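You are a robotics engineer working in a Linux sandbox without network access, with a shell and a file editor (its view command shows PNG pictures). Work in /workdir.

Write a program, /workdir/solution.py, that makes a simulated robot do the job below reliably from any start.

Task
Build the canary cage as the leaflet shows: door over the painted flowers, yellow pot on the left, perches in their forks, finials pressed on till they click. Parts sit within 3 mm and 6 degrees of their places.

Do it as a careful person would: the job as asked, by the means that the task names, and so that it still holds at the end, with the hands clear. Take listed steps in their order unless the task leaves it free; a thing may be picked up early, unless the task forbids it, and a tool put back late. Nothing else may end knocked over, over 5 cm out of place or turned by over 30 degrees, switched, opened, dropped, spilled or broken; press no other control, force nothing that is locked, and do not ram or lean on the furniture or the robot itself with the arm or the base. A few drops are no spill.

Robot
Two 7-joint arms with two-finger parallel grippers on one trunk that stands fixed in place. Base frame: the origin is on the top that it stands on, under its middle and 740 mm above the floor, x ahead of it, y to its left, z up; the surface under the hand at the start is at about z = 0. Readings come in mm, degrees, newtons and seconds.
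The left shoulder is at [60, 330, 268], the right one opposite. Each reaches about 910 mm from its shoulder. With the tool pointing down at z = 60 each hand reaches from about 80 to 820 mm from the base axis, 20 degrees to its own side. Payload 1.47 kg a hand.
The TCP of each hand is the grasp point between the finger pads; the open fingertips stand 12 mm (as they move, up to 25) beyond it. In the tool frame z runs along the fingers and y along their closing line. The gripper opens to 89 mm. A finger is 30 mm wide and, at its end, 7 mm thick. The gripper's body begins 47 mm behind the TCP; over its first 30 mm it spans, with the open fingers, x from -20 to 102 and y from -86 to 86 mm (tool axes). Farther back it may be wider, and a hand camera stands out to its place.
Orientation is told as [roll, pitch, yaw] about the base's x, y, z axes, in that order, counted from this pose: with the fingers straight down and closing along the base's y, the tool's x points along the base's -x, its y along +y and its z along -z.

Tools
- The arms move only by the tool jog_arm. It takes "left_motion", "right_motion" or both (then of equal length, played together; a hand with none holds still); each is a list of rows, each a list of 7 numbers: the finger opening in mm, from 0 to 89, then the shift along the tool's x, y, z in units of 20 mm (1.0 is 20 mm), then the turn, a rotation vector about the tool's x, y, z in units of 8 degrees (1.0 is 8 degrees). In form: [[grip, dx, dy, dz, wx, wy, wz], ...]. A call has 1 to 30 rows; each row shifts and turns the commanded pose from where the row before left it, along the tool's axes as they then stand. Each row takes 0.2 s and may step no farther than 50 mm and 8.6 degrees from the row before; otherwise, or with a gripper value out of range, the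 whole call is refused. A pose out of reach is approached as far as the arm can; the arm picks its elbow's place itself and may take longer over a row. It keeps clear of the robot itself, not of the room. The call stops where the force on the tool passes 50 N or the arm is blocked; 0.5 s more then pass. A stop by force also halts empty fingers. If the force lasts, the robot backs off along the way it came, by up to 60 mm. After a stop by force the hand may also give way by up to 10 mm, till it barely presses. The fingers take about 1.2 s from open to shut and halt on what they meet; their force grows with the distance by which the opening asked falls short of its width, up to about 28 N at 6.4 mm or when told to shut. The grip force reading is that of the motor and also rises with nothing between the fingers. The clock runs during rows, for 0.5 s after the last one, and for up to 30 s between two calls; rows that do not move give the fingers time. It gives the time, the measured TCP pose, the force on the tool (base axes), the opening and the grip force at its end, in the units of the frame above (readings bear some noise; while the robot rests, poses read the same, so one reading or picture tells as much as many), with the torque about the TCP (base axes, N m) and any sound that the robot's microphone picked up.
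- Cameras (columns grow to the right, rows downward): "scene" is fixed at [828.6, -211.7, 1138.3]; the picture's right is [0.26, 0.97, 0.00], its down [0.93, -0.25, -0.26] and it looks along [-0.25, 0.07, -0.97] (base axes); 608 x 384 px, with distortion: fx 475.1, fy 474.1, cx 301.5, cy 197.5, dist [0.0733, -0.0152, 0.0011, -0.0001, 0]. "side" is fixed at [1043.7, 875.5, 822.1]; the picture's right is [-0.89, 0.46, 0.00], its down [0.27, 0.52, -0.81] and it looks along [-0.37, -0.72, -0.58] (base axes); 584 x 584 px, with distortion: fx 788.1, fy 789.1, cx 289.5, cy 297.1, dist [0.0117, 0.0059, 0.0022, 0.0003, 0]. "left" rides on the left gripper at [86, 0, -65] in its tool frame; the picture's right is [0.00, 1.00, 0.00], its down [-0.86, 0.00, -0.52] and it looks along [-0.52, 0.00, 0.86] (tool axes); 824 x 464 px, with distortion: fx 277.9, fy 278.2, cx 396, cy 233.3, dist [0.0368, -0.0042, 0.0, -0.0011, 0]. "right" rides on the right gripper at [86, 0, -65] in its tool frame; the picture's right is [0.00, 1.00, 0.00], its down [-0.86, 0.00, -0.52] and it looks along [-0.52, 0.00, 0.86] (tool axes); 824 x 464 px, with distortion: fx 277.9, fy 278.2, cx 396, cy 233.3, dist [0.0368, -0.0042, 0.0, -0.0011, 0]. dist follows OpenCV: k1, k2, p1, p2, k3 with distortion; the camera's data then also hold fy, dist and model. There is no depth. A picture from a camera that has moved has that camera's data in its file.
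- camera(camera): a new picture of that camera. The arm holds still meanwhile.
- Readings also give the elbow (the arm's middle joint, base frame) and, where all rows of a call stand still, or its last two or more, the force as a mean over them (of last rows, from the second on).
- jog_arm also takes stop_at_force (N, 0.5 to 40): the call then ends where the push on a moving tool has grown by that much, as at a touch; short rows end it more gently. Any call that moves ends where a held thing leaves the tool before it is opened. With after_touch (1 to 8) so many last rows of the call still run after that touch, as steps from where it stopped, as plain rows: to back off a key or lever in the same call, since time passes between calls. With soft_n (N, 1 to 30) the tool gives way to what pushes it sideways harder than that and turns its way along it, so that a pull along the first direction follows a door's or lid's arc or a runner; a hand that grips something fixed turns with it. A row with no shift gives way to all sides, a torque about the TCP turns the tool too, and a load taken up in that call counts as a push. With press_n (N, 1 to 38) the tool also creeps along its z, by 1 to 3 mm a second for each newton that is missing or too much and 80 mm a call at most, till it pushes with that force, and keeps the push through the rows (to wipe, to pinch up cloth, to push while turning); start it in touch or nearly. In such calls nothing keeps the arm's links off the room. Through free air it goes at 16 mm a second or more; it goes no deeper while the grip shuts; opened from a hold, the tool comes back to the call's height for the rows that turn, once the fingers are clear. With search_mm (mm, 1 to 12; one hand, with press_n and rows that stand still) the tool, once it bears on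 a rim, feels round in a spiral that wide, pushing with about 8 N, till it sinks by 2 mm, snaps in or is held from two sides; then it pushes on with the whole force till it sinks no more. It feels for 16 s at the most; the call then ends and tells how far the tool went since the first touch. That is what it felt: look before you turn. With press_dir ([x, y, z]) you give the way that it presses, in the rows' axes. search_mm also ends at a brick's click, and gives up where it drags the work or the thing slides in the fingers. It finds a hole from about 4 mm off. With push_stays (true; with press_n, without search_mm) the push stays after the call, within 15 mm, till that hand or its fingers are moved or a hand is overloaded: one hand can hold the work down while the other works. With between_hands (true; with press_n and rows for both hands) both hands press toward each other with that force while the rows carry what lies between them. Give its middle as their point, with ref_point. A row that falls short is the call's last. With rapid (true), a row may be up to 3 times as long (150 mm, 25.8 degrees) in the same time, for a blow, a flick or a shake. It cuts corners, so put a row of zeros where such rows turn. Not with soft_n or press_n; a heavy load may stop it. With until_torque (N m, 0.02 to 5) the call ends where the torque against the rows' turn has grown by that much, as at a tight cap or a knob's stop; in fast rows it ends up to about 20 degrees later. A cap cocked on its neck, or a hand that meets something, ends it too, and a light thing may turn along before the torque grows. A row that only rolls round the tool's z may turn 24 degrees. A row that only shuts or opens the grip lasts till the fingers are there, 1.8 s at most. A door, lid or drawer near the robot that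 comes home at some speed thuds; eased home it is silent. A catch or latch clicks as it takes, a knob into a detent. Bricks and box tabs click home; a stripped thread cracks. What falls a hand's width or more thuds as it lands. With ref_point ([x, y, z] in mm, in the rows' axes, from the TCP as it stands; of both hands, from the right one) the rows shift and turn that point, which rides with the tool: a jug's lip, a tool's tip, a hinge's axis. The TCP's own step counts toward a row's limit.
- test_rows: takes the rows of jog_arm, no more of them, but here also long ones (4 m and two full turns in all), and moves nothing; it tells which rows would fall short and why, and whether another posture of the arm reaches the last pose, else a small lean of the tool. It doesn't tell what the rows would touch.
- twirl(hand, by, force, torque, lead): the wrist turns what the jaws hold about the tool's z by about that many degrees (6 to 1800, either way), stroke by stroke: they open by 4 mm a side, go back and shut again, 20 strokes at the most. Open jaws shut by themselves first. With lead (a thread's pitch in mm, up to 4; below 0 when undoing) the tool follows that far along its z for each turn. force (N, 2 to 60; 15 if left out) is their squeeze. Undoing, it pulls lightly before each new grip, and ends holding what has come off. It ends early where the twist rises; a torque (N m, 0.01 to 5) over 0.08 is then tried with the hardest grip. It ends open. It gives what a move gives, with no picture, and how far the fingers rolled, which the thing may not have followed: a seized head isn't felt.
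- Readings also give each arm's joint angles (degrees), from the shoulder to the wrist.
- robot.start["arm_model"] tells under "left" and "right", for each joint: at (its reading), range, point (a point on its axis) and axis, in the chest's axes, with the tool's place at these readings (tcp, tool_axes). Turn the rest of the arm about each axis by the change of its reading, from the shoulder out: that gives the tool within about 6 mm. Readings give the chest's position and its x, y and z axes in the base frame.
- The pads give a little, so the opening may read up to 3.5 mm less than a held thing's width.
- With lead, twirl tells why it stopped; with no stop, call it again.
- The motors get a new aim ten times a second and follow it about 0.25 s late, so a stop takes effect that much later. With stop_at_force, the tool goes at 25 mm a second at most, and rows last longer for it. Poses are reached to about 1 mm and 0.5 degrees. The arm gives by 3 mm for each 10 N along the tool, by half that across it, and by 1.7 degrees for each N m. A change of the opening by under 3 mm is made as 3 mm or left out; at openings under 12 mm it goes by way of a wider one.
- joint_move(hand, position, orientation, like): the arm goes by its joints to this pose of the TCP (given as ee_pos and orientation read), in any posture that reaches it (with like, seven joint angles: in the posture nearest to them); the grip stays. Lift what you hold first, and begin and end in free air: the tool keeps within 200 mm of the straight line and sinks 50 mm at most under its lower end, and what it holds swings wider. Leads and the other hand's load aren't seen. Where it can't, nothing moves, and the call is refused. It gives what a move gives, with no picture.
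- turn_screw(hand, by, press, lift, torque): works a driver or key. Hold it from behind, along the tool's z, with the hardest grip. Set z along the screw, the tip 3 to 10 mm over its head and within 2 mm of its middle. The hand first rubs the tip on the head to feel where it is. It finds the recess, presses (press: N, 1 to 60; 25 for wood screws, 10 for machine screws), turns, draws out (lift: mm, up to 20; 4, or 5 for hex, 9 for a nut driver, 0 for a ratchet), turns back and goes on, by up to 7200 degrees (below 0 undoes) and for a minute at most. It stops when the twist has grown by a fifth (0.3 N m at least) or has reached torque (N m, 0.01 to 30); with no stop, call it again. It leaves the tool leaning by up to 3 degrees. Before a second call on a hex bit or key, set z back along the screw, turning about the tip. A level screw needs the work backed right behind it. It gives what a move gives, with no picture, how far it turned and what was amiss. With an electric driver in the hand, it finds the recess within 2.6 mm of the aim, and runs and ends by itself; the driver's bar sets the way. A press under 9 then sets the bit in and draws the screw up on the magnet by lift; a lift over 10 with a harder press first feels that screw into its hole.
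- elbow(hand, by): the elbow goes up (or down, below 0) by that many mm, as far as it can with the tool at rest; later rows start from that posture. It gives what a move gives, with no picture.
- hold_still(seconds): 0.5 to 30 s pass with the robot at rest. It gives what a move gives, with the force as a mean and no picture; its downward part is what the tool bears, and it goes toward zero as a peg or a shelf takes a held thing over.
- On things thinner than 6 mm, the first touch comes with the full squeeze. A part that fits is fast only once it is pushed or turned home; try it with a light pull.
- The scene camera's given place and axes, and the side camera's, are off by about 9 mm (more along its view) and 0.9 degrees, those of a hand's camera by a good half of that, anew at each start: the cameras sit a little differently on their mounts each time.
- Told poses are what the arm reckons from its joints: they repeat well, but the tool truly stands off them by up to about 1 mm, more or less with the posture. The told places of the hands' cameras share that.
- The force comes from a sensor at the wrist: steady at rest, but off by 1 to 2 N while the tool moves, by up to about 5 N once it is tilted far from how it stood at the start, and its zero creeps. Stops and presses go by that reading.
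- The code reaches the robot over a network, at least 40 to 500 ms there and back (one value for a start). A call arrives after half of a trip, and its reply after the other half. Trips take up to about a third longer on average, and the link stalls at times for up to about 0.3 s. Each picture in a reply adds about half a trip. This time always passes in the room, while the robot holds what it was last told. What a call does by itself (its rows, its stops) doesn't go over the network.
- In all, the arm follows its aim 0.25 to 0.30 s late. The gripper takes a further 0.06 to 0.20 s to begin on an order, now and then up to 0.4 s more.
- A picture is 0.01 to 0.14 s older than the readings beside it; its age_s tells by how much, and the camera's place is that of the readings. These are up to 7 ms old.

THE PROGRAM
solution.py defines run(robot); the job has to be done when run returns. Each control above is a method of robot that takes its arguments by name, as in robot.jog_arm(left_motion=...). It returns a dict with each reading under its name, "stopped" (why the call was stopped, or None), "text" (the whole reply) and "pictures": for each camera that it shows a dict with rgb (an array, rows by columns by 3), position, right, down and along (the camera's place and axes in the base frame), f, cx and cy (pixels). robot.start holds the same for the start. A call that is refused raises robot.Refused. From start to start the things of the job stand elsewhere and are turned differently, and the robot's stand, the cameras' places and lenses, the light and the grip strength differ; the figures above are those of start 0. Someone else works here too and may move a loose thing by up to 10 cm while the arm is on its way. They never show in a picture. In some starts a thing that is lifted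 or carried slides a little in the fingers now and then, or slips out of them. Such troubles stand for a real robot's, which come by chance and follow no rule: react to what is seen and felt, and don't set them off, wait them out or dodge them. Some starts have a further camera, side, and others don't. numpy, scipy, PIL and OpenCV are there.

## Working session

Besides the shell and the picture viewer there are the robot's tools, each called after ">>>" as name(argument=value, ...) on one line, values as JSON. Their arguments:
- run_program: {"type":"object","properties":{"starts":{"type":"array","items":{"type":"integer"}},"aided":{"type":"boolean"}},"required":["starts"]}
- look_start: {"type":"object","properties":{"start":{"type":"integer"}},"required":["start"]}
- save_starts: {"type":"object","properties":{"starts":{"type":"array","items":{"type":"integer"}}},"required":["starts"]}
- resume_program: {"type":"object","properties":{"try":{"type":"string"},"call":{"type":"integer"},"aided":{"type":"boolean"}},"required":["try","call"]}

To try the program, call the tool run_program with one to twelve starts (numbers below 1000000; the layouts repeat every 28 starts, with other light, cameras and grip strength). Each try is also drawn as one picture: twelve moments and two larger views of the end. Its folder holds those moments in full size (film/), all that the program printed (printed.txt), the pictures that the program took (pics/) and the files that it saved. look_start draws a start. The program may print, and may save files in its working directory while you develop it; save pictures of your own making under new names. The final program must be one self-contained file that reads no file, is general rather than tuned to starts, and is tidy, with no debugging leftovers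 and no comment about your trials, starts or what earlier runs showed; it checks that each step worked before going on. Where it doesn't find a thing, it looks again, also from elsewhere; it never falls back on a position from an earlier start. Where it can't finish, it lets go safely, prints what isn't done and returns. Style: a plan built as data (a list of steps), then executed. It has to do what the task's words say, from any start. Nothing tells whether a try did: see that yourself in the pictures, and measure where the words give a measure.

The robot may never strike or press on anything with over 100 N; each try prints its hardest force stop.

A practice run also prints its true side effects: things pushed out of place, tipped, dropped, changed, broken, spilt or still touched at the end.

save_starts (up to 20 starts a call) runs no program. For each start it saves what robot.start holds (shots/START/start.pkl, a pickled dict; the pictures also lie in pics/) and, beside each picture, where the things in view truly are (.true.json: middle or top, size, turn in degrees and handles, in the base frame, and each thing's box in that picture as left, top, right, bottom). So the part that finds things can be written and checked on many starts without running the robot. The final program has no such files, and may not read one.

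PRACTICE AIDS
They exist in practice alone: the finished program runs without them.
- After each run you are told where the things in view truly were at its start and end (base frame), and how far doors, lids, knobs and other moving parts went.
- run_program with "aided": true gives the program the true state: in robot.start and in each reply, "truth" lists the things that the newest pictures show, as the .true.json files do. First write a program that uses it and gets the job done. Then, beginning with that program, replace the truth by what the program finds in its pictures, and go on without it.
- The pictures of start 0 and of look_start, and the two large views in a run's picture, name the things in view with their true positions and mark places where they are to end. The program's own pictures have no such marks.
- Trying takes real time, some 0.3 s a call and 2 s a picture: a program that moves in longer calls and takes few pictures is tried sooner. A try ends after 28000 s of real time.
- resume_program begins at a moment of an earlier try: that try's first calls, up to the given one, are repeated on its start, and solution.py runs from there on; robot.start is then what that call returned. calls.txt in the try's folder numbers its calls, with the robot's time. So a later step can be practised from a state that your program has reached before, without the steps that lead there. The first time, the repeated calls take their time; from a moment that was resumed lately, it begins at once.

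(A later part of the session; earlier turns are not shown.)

View /workdir/v/m0.png

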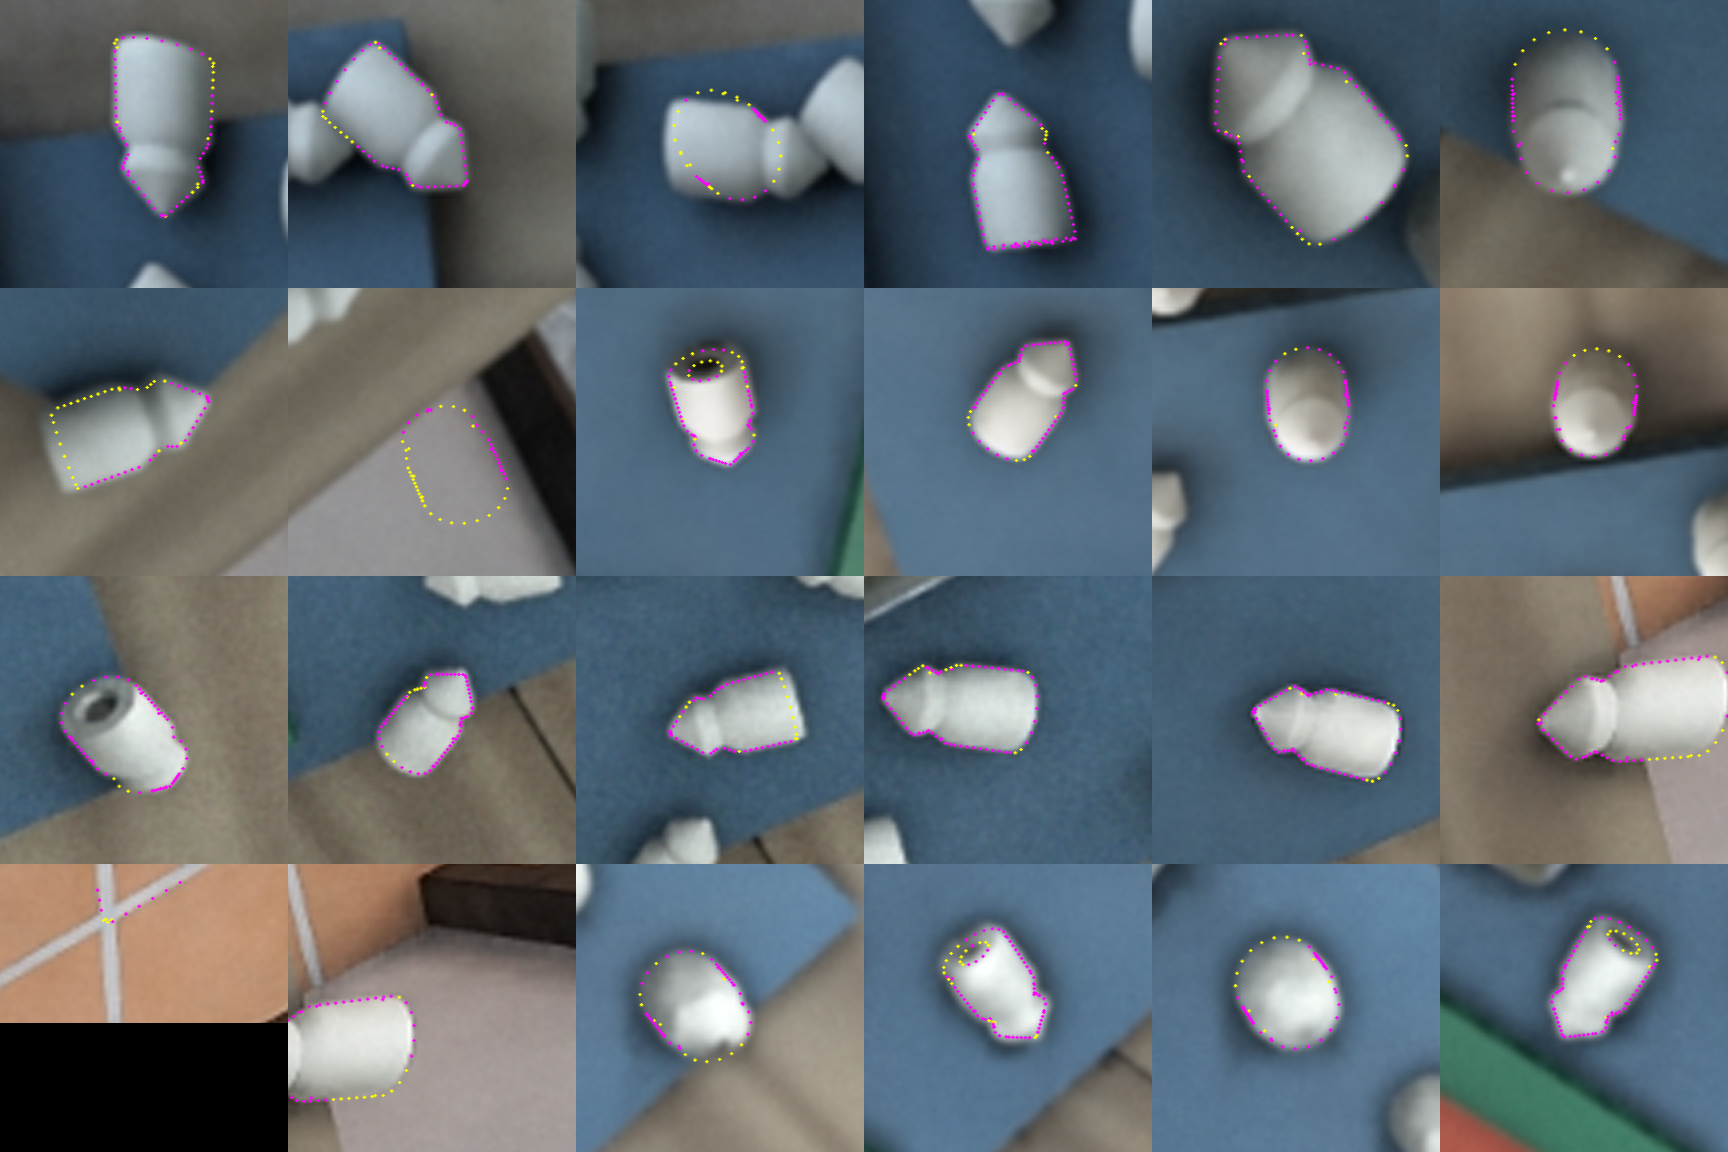

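```bash
cd /workdir && wc -l src/* && cat src/a_models.py
```

```text
  512 src/a_models.py
  329 src/b_vision.py
  242 src/c_arm.py
  159 src/d_plan.py
 1242 total
"""Builds the canary cage with two arms.

The parts are found by matching their known shapes and colours to camera pictures.  The job is
a list of steps (see make_plan); each step is planned against what was seen, measured again just
before the fingers close and just before the part goes in, and checked afterwards.
Lengths are in mm, angles in degrees, and a pose is a 4 x 4 matrix in the robot's base frame.
"""
import itertools
from dataclasses import dataclass, field
from functools import cached_property

import cv2
import numpy as np
from scipy.optimize import least_squares
from scipy.spatial.transform import Rotation


class Trouble(Exception):
    """Something did not go as meant; the text says what."""


class Slipped(Trouble):
    """The part has left the fingers."""


# ------------------------------------------------------------------------------------ geometry

X, Y, Z = 0, 1, 2
inv = np.linalg.inv


def shift(x=0.0, y=0.0, z=0.0):
    """Translation; arrays of numbers give an array of poses."""
    offset = np.stack(np.broadcast_arrays(x, y, z), -1)
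    pose = np.broadcast_to(np.eye(4), offset.shape[:-1] + (4, 4)).copy()
    pose[..., :3, 3] = offset
    return pose


def turn(axis, degrees):
    """Rotation about a coordinate axis; an array of angles gives an array of poses."""
    angle = np.radians(degrees)
    pose = np.broadcast_to(np.eye(4), np.shape(angle) + (4, 4)).copy()
    i, j = (axis + 1) % 3, (axis + 2) % 3
    pose[..., i, i] = pose[..., j, j] = np.cos(angle)
    pose[..., j, i] = np.sin(angle)
    pose[..., i, j] = -np.sin(angle)
    return pose


def flat(x, y, z=0.0, yaw=0.0):
    return shift(x, y, z) @ turn(Z, yaw)


def nudge(six):
    """The pose of a translation and a rotation vector."""
    pose = shift(*six[:3])
    pose[:3, :3] = Rotation.from_rotvec(six[3:6], degrees=True).as_matrix()
    return pose


def as_six(pose):
    return np.r_[pose[:3, 3], Rotation.from_matrix(pose[:3, :3]).as_rotvec(degrees=True)]


def apply(pose, points):
    return points @ np.swapaxes(pose[..., :3, :3], -1, -2) + pose[..., None, :3, 3]


def norm(vectors):
    return np.linalg.norm(vectors, axis=-1)


def unit(vectors):
    return vectors / np.maximum(norm(vectors), 1e-9)[..., None]


def angle_between(a, b):
    return np.degrees(np.arccos(np.clip(np.sum(unit(a) * unit(b), -1), -1, 1)))


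def grid(*values):
    return np.array(list(itertools.product(*values)), float)


@dataclass
class Solid:
    """A box, or a cylinder along its z."""
    pose: np.ndarray
    half: np.ndarray
    round: bool = False

    def moved(self, pose):
        return Solid(pose @ self.pose, self.half, self.round)


def box(length, width, low, high, x=0.0, y=0.0):
    return Solid(shift(x, y, (low + high) / 2), np.array([length, width, high - low]) / 2)


def cylinder(radius, low, high, x=0.0, y=0.0):
    return Solid(shift(x, y, (low + high) / 2), np.array([radius, radius, (high - low) / 2]), True)


def slices(profile, step):
    """Cylinders that make up a surface turned about z."""
    radii, heights = np.array(profile).T
    cuts = np.linspace(heights[0], heights[-1], 2 + int(np.ptp(heights) / step))
    return [cylinder(np.interp((a + b) / 2, heights, radii), a - 0.4, b + 0.4)
            for a, b in zip(cuts, cuts[1:])]


def distance_to(solids, points):
    """Signed distance from each point to the nearest solid."""
    points = np.asarray(points, np.float32)
    nearest = np.full(points.shape[:-1], 1e4, np.float32)
    for solid in solids:
        pose = solid.pose.astype(np.float32)
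        x, y, z = np.moveaxis(np.abs((points - pose[:3, 3]) @ pose[:3, :3]), -1, 0)
        a, b, c = solid.half.astype(np.float32)
        x, y = (np.hypot(x, y) - a, x - 1e4) if solid.round else (x - a, y - b)
        z = z - c
        outside = np.sqrt(np.maximum(x, 0) ** 2 + np.maximum(y, 0) ** 2 + np.maximum(z, 0) ** 2)
        nearest = np.minimum(nearest, outside + np.minimum(np.maximum(np.maximum(x, y), z), 0))
    return nearest


def hidden_by(solids, points, eye, grow=-0.55):
    """Which of the points a solid hides from the eye."""
    hidden = np.zeros(len(points), bool)
    for solid in solids:
        start = (points - solid.pose[:3, 3]) @ solid.pose[:3, :3]
        way = (eye - points) @ solid.pose[:3, :3] + 1e-9
        half = solid.half + grow
        a, b = (-half - start) / way, (half - start) / way
        enter, leave = np.minimum(a, b).max(1), np.maximum(a, b).min(1)
        if solid.round:
            size = np.sum(way[:, :2] ** 2, 1)
            middle = -np.sum(start[:, :2] * way[:, :2], 1) / size
            spread = middle ** 2 - (np.sum(start[:, :2] ** 2, 1) - half[0] ** 2) / size
            spread = np.sqrt(np.maximum(spread, 0))
            enter, leave = np.maximum(enter, middle - spread), np.minimum(leave, middle + spread)
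        hidden |= np.maximum(enter, 0) < np.minimum(leave, 1)
    return hidden


# ------------------------------------------------------------------------------------- gripper

DOWN = np.diag([-1.0, 1.0, -1.0, 1.0])      # the tool at roll, pitch and yaw 0
EYE = shift(86, 0, -65) @ turn(Y, -31.15) @ turn(Z, 90)      # a hand's camera in the tool frame


def fingertip(opening):
    """How far the fingertips stand beyond the TCP."""
    return np.sqrt(55 ** 2 - (opening / 2 - 9) ** 2) - 30.04


def gripper_spheres(opening):
    """Rows of x, y, z and radius that cover the hand; the radii include a safety margin."""
    tip, y = fingertip(opening), opening / 2
    knuckle = 42 + 0.42 * opening, -46 - 0.2 * opening
    side = [(x, y + 3.5, tip - 3.5, 4.4) for x in (-12.5, -4, 4, 12.5)]
    side += [(x, y + 7, tip - z, 8.5) for x in (-9.5, 0, 9.5) for z in (15, 26, 37)]
    side += [(x, y + 9, tip - 52, 12) for x in (-7, 7)]
    side += [(0, (y + 9 + knuckle[0]) / 2, (tip - 50 + knuckle[1]) / 2, 14), (0, *knuckle, 17)]
    side += [(x, 40, -60, 18) for x in (-9, 25)] + [(8, 24, z, 35) for z in (-77, -110, -145)]
    middle = [(85, 0, -77, 29), (55, 0, -105, 18), (-42, 0, -97, 29), (-42, 0, -124, 29),
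              (0, 0, -180, 52), (0, 0, -225, 55), (0, 0, -270, 55)]
    return np.vstack([side, np.array(side) * (1, -1, 1, 1), middle])


def finger_solids(opening):
    """What the hand's own camera sees of the fingers."""
    tip, solids = fingertip(opening), []
    for sign in (-1, 1):
        solids += [box(34, 9, tip - 45, tip + 1, y=sign * (opening / 2 + 3.5)),
                   box(34, 16, tip - 60, tip - 8, y=sign * (opening / 2 + 7)),
                   box(34, 46, tip - 90, tip - 48, y=sign * (opening / 2 + 23))]
    return solids


@dataclass
class Grasp:
    tool: np.ndarray        # the tool's pose in the part's frame
    width: float            # of the part between the pads
    opening: float          # of the fingers on their way in and out
    cost: float = 0.0
    steady: bool = True     # good enough to fit the part into the cage with


def pinch(at, width, gap, cost=0.0, steady=True):
    """The grasp that has its fingertips at the pose `at`."""
    return Grasp(at @ shift(z=-fingertip(width)), width, width + 2 * gap, cost, steady)


def from_above(x, y, z, yaw, tilt=0.0):
    """Fingers down, the camera toward `yaw`; a tilt above 0 swings the camera upward."""
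    return flat(x, y, z, yaw + 180) @ DOWN @ turn(Y, tilt)


# --------------------------------------------------------------------------------- part models

SOCKETS = ((-105, -70), (105, -70), (105, 70), (-105, 70))
BASE_TOP, POST_TOP, PIN_TOP, ROOF_TOP, MAT_TOP = 34.0, 175.0, 194.0, 182.0, 14.0
HALF_TURN = turn(Z, np.array([0, 180]))
ANY_TURN = turn(Z, np.arange(0, 360, 15))


def line(a, b, spacing=8.0):
    """Points along an edge, each followed by the edge's direction."""
    a, b = np.array(a, float), np.array(b, float)
    count = max(3, int(norm(b - a) / spacing))
    along = (np.arange(count)[:, None] + 1) / (count + 1)
    return np.c_[a + (b - a) * along, np.tile(unit(b - a), (count, 1))]


def loop(corners, spacing=8.0):
    return np.vstack([line(a, b, spacing) for a, b in zip(corners, np.roll(corners, -1, 0))])


def corners(length, width, z, x=0.0, y=0.0):
    return np.array([(x + a * length / 2, y + b * width / 2, z)
                     for a, b in ((-1, -1), (1, -1), (1, 1), (-1, 1))])


def rectangle(length, width, z, x=0.0, y=0.0, spacing=8.0):
    return loop(corners(length, width, z, x, y), spacing)


def uprights(length, width, low, high, x=0.0, y=0.0, spacing=8.0):
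    return np.vstack([line(p, p + (0, 0, high - low), spacing)
                      for p in corners(length, width, low, x, y)])


def circle(radius, z, x=0.0, y=0.0, count=24):
    a = np.arange(count) * 2 * np.pi / count
    return np.c_[x + radius * np.cos(a), y + radius * np.sin(a), z + 0 * a,
                 -np.sin(a), np.cos(a), 0 * a]


def marks(colour, weight, *groups):
    """Points that show a colour, or (with a weight below 0) that lie just beside it."""
    return colour, weight, np.vstack([points[:, :3] for points in groups])


@dataclass
class Model:
    """Shape and looks of one kind of thing.  Its origin is the middle of its underside."""
    colours: tuple
    solids: list
    edges: list                                         # sharp edges, as from line()
    marks: list = field(default_factory=list)           # for finding it from afar
    profile: tuple = ()                                 # (r, z) points of a surface turned about z
    opaque: list = None                                 # where that differs from the solids
    rests: list = field(default_factory=lambda: [np.eye(4)])    # ways to lie on a level top
    grounds: tuple = (0.0, MAT_TOP)                     # heights of the tops it may lie on
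    symmetry: np.ndarray = field(default_factory=lambda: np.eye(4)[None])
    grasps: list = field(default_factory=list)
    round: bool = False
    lift: float = 30.0                                  # rise that frees it from where it is kept

    @cached_property
    def spheres(self):
        """Rows of x, y, z and radius that stand for the thing while it is carried."""
        rows = []
        for solid in self.solids:
            radius = solid.half.min()
            reach = solid.half - radius
            centres = grid(*[np.linspace(-r, r, 1 + int(np.ceil(r / 11))) for r in reach])
            grown = radius * (1.1 if solid.round else 1.3)
            rows.append(np.c_[apply(solid.pose, centres), np.full(len(centres), grown)])
        return np.vstack(rows)

    @cached_property
    def middle(self):
        return (self.spheres[:, :3].min(0) + self.spheres[:, :3].max(0)) / 2

    @cached_property
    def size(self):
        return 2 * (norm(self.spheres[:, :3] - self.middle) + self.spheres[:, 3]).max()


def base_model():
    return Model(
        ('green',), [box(250, 180, 0, 34)],
        [rectangle(250, 180, 34), rectangle(172, 102, 34), rectangle(250, 180, 0, spacing=20)]
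        + [rectangle(21, 21, 34, x, y, spacing=4) for x, y in SOCKETS],
        [marks('green', 1, grid(np.linspace(-115, 115, 8), np.linspace(-80, 80, 6), [34])),
         marks('green', -0.7, rectangle(280, 210, 25, spacing=25))],
        grounds=(0.0,), symmetry=HALF_TURN, lift=0.0,
        grasps=[pinch(from_above(x, y, 27, yaw + side), 39, 8)
                for x, y, yaw in ((0, 70.5, 0), (0, -70.5, 0), (105.5, 0, 90), (-105.5, 0, 90))
                for side in (0, 180)])


def tray_model():
    walls = [box(170, 1.5, 0, 18, y=s * 49.25) for s in (-1, 1)]
    walls += [box(1.5, 100, 0, 18, x=s * 84.25) for s in (-1, 1)]
    return Model(
        ('sand', 'grey'),
        walls + [box(170, 100, 0, 3.5)] + [cylinder(21.5, 3.5, 12.3, x) for x in (-55, 55)],
        [rectangle(170, 100, 18), rectangle(167, 97, 3.5)]
        + [circle(r, 12.3, x) for x in (-55, 55) for r in (19, 21.5)],
        [marks('sand', 1, grid(np.linspace(-75, 75, 9), (-38, -30, 30, 38), [6]),
               grid((-55, -20, 0, 20, 55), (-8, 8), [6])),
         marks('sand', -1, rectangle(192, 122, 10, spacing=16))],
        symmetry=HALF_TURN, lift=40.0,
        grasps=[pinch(from_above(x, -49.25, 9, yaw), 1.5, 7, abs(x) / 20)
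                for yaw in (0, 180) for x in (0, -20, 20)])


def roof_model():
    return Model(
        ('green', 'red'),
        [box(244, 174, 0, 7), box(180, 130, 7, 20), box(150, 108, 20, 35), box(110, 70, 35, 49),
         cylinder(13, 49, 74), box(28, 5, 74, 101)],
        [rectangle(244, 174, 7), rectangle(180, 130, 7, spacing=10)]
        + [circle(4, 7, x, y, 10) for x, y in SOCKETS],
        [marks('red', 0.5, grid(np.linspace(-75, 75, 6), (-50, -25, 25, 50), [20])),
         marks('green', 0.5, rectangle(220, 156, 7, spacing=22)),
         marks('green', -0.4, rectangle(270, 200, 7, spacing=25))],
        opaque=[box(244, 174, 0, 7), box(150, 106, 7, 20), box(110, 72, 20, 35),
                box(80, 44, 35, 49), cylinder(13, 49, 74)],
        symmetry=HALF_TURN, lift=50.0,
        grasps=[pinch(from_above(0, 0, 57 + abs(tilt) / 6, yaw, tilt), 26, 9, abs(yaw) / 40)
                for yaw in (0, -25, 25) for tilt in (0, -15, 15)])


def post_model():
    """The grooves are in the +x and +y faces."""
    grooves = [loop([(5.4, -3.7, 165), (10, -3.7, 165), (10, 3.7, 165), (5.4, 3.7, 165)]),
               loop([(-3.7, 5.4, 165), (-3.7, 10, 165), (3.7, 10, 165), (3.7, 5.4, 165)])]
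    return Model(
        ('wood',), [box(20, 20, 0, 165), cylinder(3, 165, 184)],
        [rectangle(20, 20, 165, spacing=2.5), rectangle(20, 20, 2, spacing=2.5),
         uprights(20, 20, 2, 165)] + [np.delete(g, slice(3, 6), 0) for g in grooves],
        [marks('wood', 1, grid([0], [0], np.linspace(8, 158, 16))),
         marks('wood', -0.7, grid((-19, 19), (-19, 19), np.linspace(8, 158, 6)),
               grid([0], [0], (-10, -18)))],
        profile=((3, 166), (3, 180)),
        rests=[np.eye(4)] + [shift(z=10) @ turn(Y, 90) @ turn(Z, a) for a in range(0, 360, 90)],
        lift=36.0,
        grasps=[pinch(from_above(0, 0, 152, yaw, tilt) @ shift(z=10), 20, 7,
                      (tilt / 30) ** 2, abs(tilt) <= 30)
                for yaw in range(0, 360, 90) for tilt in (0, -15, 15, -30, 30)])


def panel_model(length, forks):
    """The forks stand out of the +y face."""
    end = length / 2
    frame = [box(12, 6, 0, 140, x=s * (end - 6)) for s in (-1, 1)]
    frame += [box(length, 6, z, z + 12) for z in (0, 62, 128)]
    holders = [box(21, 14, 63, 81, x, 10) for x in (-44, 44) if forks]
    edges = []
    for y in (-3, 3):
        edges += [line((12 - end, y, z), (end - 12, y, z)) for z in (0, 128, 140)]
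        edges += [line((x, y, 3), (x, y, 137)) for x in (-end, end)]
    edges += [line((x, -3.5, z), (x, 3.5, z), 1.2) for x in (-end, end) for z in (2, 138)]
    grasps = []
    for yaw, x, depth, tilt in grid((0, 180), (0, 28, 48, 68), (19, 32), range(-40, 41, 10)):
        at = turn(Z, yaw) @ from_above(x, 0, 134, 0, tilt) @ shift(z=depth - 6)
        grasp = pinch(at, 6, 7, (tilt / 25) ** 2 + (x / 70) ** 2 + (depth - 19) / 60)
        eye = turn(Z, yaw) @ grasp.tool @ EYE
        foot = apply(inv(eye), np.array([[end, 0, 0]]))[0]
        on_pads = x < end - 26 and depth + abs(tilt) / 2.5 < 45
        if on_pads and eye[X, 3] > end + 8 and -0.75 < foot[Y] / foot[Z] < 0.1:
            grasps.append(grasp)
    return Model(
        ('wood',), [box(length, 6, 0, 140)] + holders, edges,
        [marks('wood', 1, grid(np.linspace(6 - end, end - 6, 9), [0], (68, 134)),
               grid((6 - end, end - 6), [0], (40, 100)))],
        opaque=frame + holders, symmetry=np.eye(4)[None] if forks else HALF_TURN,
        grasps=grasps)


def perch_model():
    """Its z runs along the stick, from the middle."""
    rolls = turn(Z, np.arange(0, 360, 10))
    return Model(
        ('bark',), [cylinder(6, -65, 65)], [circle(6, z, count=16) for z in (-65, 65)],
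        [marks('bark', 1, grid([0], [0], np.linspace(-60, 60, 14))),
         marks('bark', -0.7, grid([0], (-12, 12), np.linspace(-60, 60, 7)),
               grid([0], [0], (-78, -72, 72, 78)))],
        profile=((6, -65), (6, 65)),
        rests=[shift(z=6) @ turn(Y, -90)], round=True,
        symmetry=np.vstack([rolls, turn(X, 180) @ rolls]),
        grasps=[pinch(turn(Y, 90) @ from_above(0, 0, 0, 0, tilt) @ shift(z=depth), 12, 4,
                      (tilt / 20) ** 2 + (8 - depth) / 5)
                for tilt in (0, -12, 12, -24, 24) for depth in (7, 4)])


def lathe_grasps(width, gap, heights, slants):
    """Grasps across a round part: the fingertips' edge crosses its axis at one of the heights."""
    grasps = []
    for tilt, height, aside in grid(slants, heights, (-9, -4, 0, 4, 9)):
        cost = (height - heights[0]) / 10 + (aside / 14) ** 2 + min(abs(tilt), 60) / 80
        if abs(tilt) <= 60 and (tilt or not aside):
            at = from_above(0, 0, height, 0, tilt) @ shift(x=aside)
            grasps.append(pinch(at, width, gap, cost, abs(tilt) <= 45))
    for tilt, depth in grid((-120, -105, -90, -75, 75, 90, 105, 120), (0.22 * width, 0.3 * width)):
        at = from_above(0, 0, heights[1], 0, tilt) @ shift(z=depth)
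        grasps.append(pinch(at, width, gap, 1.2 - depth / width, False))
    return grasps


def pot_model(colour):
    return Model(
        (colour,), [cylinder(18, 0, 30)], [circle(17, 0), circle(18, 30), circle(14.5, 30)],
        [marks(colour, 1, grid((-9, 0, 9), (-9, 0, 9), (6, 15, 24))),
         marks(colour, -0.6, circle(28, 15, count=12), grid([0], [0], (-14, 44)))],
        profile=((17.3, 1), (18, 30)), opaque=slices(((17, 0), (18, 30)), 8),
        rests=[np.eye(4), shift(z=18) @ turn(Y, -90), shift(z=30) @ turn(Y, 180)],
        round=True, symmetry=ANY_TURN, lift=40.0,
        grasps=lathe_grasps(36, 7, (12, 16, 20), (0, -15, 15, -30, 30, -45, 45, -60, 60)))


def finial_model():
    profile = (8.7, 0), (8.4, 14), (6, 18.3), (7.3, 21.5), (0.6, 29)
    lengthwise = [pinch(shift(z=14.5) @ turn(X, 90) @ from_above(0, 0, -5, yaw), 29, 5, 2.5, False)
                  for yaw in (0, 180)]
    return Model(
        ('white',), [cylinder(9, 0, 17), cylinder(6, 17, 28)], [circle(4, 0, count=12)],
        [marks('white', 1, grid((-4, 4), (-4, 4), (3, 8, 13)), grid([0], [0], (19, 23))),
         marks('white', -0.8, circle(15, 8, count=10), circle(12, 24, count=6),
               grid([0], [0], (-8, 36)))],
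        profile=profile, opaque=slices(profile, 1.5),
        rests=[np.eye(4), shift(z=9) @ turn(Y, -90)], round=True, symmetry=ANY_TURN, lift=40.0,
        grasps=lathe_grasps(18, 5, (3, 6, 9), (0, -15, 15, -30, 30, -45, 45, -60, 60)) + lengthwise)


def fingers_model():
    """The outlines of the wide open fingertips, in the tool frame."""
    edges = [line((13.1, s * 47, 12), (13.1, s * 52, 12), 0.5) for s in (-1, 1)]
    edges += [line((-6, s * 44.95, 11), (11, s * 44.95, 11), 1.5) for s in (-1, 1)]
    return Model(('black',), [], edges)


FINGERS = fingers_model()
POST, PERCH, FINIAL = post_model(), perch_model(), finial_model()
LONG_PANEL, END_PANEL = panel_model(197, True), panel_model(127, False)

# The kit board: a mat with racks that keep the wooden parts.
RACKED = (
    [(f'post {i + 1}', POST, flat(25 - 55 * i, 118, MAT_TOP, 90)) for i in range(4)]
    + [('back panel', LONG_PANEL, flat(-50, -40, MAT_TOP, -90)),
       ('end panel 1', END_PANEL, flat(-148, -5, MAT_TOP, 90)),
       ('end panel 2', END_PANEL, flat(-100, -5, MAT_TOP, 90)),
       ('door panel', LONG_PANEL, flat(5, -40, MAT_TOP, 90))]
    + [(f'perch {i + 1}', PERCH, flat(55 + 43 * i, -70, 28, 90) @ turn(Y, -90)) for i in range(2)])


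def board_model():
    racks = [(201, 36, 34, -57.5, 118), (23, 138, 28, -148, -5), (23, 138, 28, -100, -5),
             (23, 208, 28, -50, -40), (23, 208, 28, 5, -40)]
    cradles = [box(21, 8, MAT_TOP, 28, x, -70 + y) for x in (55, 98) for y in (-45, 45)]
    bare = np.vstack([grid((120, 140, 160), np.linspace(-140, 140, 8), [MAT_TOP]),
                      grid((-160, -120, -80), (-140, -100), [MAT_TOP])])
    return Model(
        ('mat', 'wood'),
        [box(340, 300, 0, MAT_TOP)] + [box(a, b, MAT_TOP, z, x, y) for a, b, z, x, y in racks]
        + cradles,
        [rectangle(340, 300, MAT_TOP)] + [rectangle(*rack, spacing=12) for rack in racks],
        [marks('mat', 0.6, bare), marks('mat', -0.6, rectangle(366, 326, 7, spacing=30)),
         marks('wood', 0.4, *[rectangle(a - 8, b - 8, z, x, y, 40) for a, b, z, x, y in racks])],
        grounds=(0.0,))


def leaflet_model():
    slope = shift(z=3.5) @ turn(X, 60)
    columns, rows = np.array([-153, -51, 51, 153]), np.array([45, 132, 218])
    margins = np.vstack([grid(np.r_[columns - 46, 204], range(12, 290, 30), [0]),
                         grid(columns, (6, 96, 185, 292), [0])])
    return Model(
        ('paper',), [box(430, 299, -10, 2, y=148.5).moved(slope), box(424, 195, 0, 4, y=97)],
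        [loop(apply(slope, corners(424, 297, 0, y=148.5)), 12)],
        [marks('paper', 0.6, apply(slope, margins)),
         marks('paper', -0.3, apply(slope, grid(columns, rows, [0]))),
         marks('paper', -0.6, apply(slope, rectangle(456, 329, 0, y=148.5, spacing=30)[:, :3])),
         marks('red', 0.4, apply(slope, grid((128, 140, 166, 178), (30, 45, 60), [0])))],
        opaque=[box(424, 297, -3, 0, y=148.5).moved(slope)], grounds=(0.0,))


class Part:
    """One thing in the room.  It rides on its holder: another part, an arm or nothing."""

    def __init__(self, name, model):
        self.name, self.model = name, model
        self.holder = self.local = None

    @property
    def known(self):
        return self.local is not None

    @property
    def pose(self):
        return self.local if self.holder is None else self.holder.pose @ self.local

    @pose.setter
    def pose(self, pose):
        self.local = pose if self.holder is None else inv(self.holder.pose) @ pose

    def put(self, pose, holder=None):
        self.holder = holder
        self.pose = pose

    @property
    def middle(self):
        return apply(self.pose, self.model.middle[None])[0]

    def solids(self, opaque=False):
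        pose = self.pose
        return [s.moved(pose) for s in (opaque and self.model.opaque or self.model.solids)]
```

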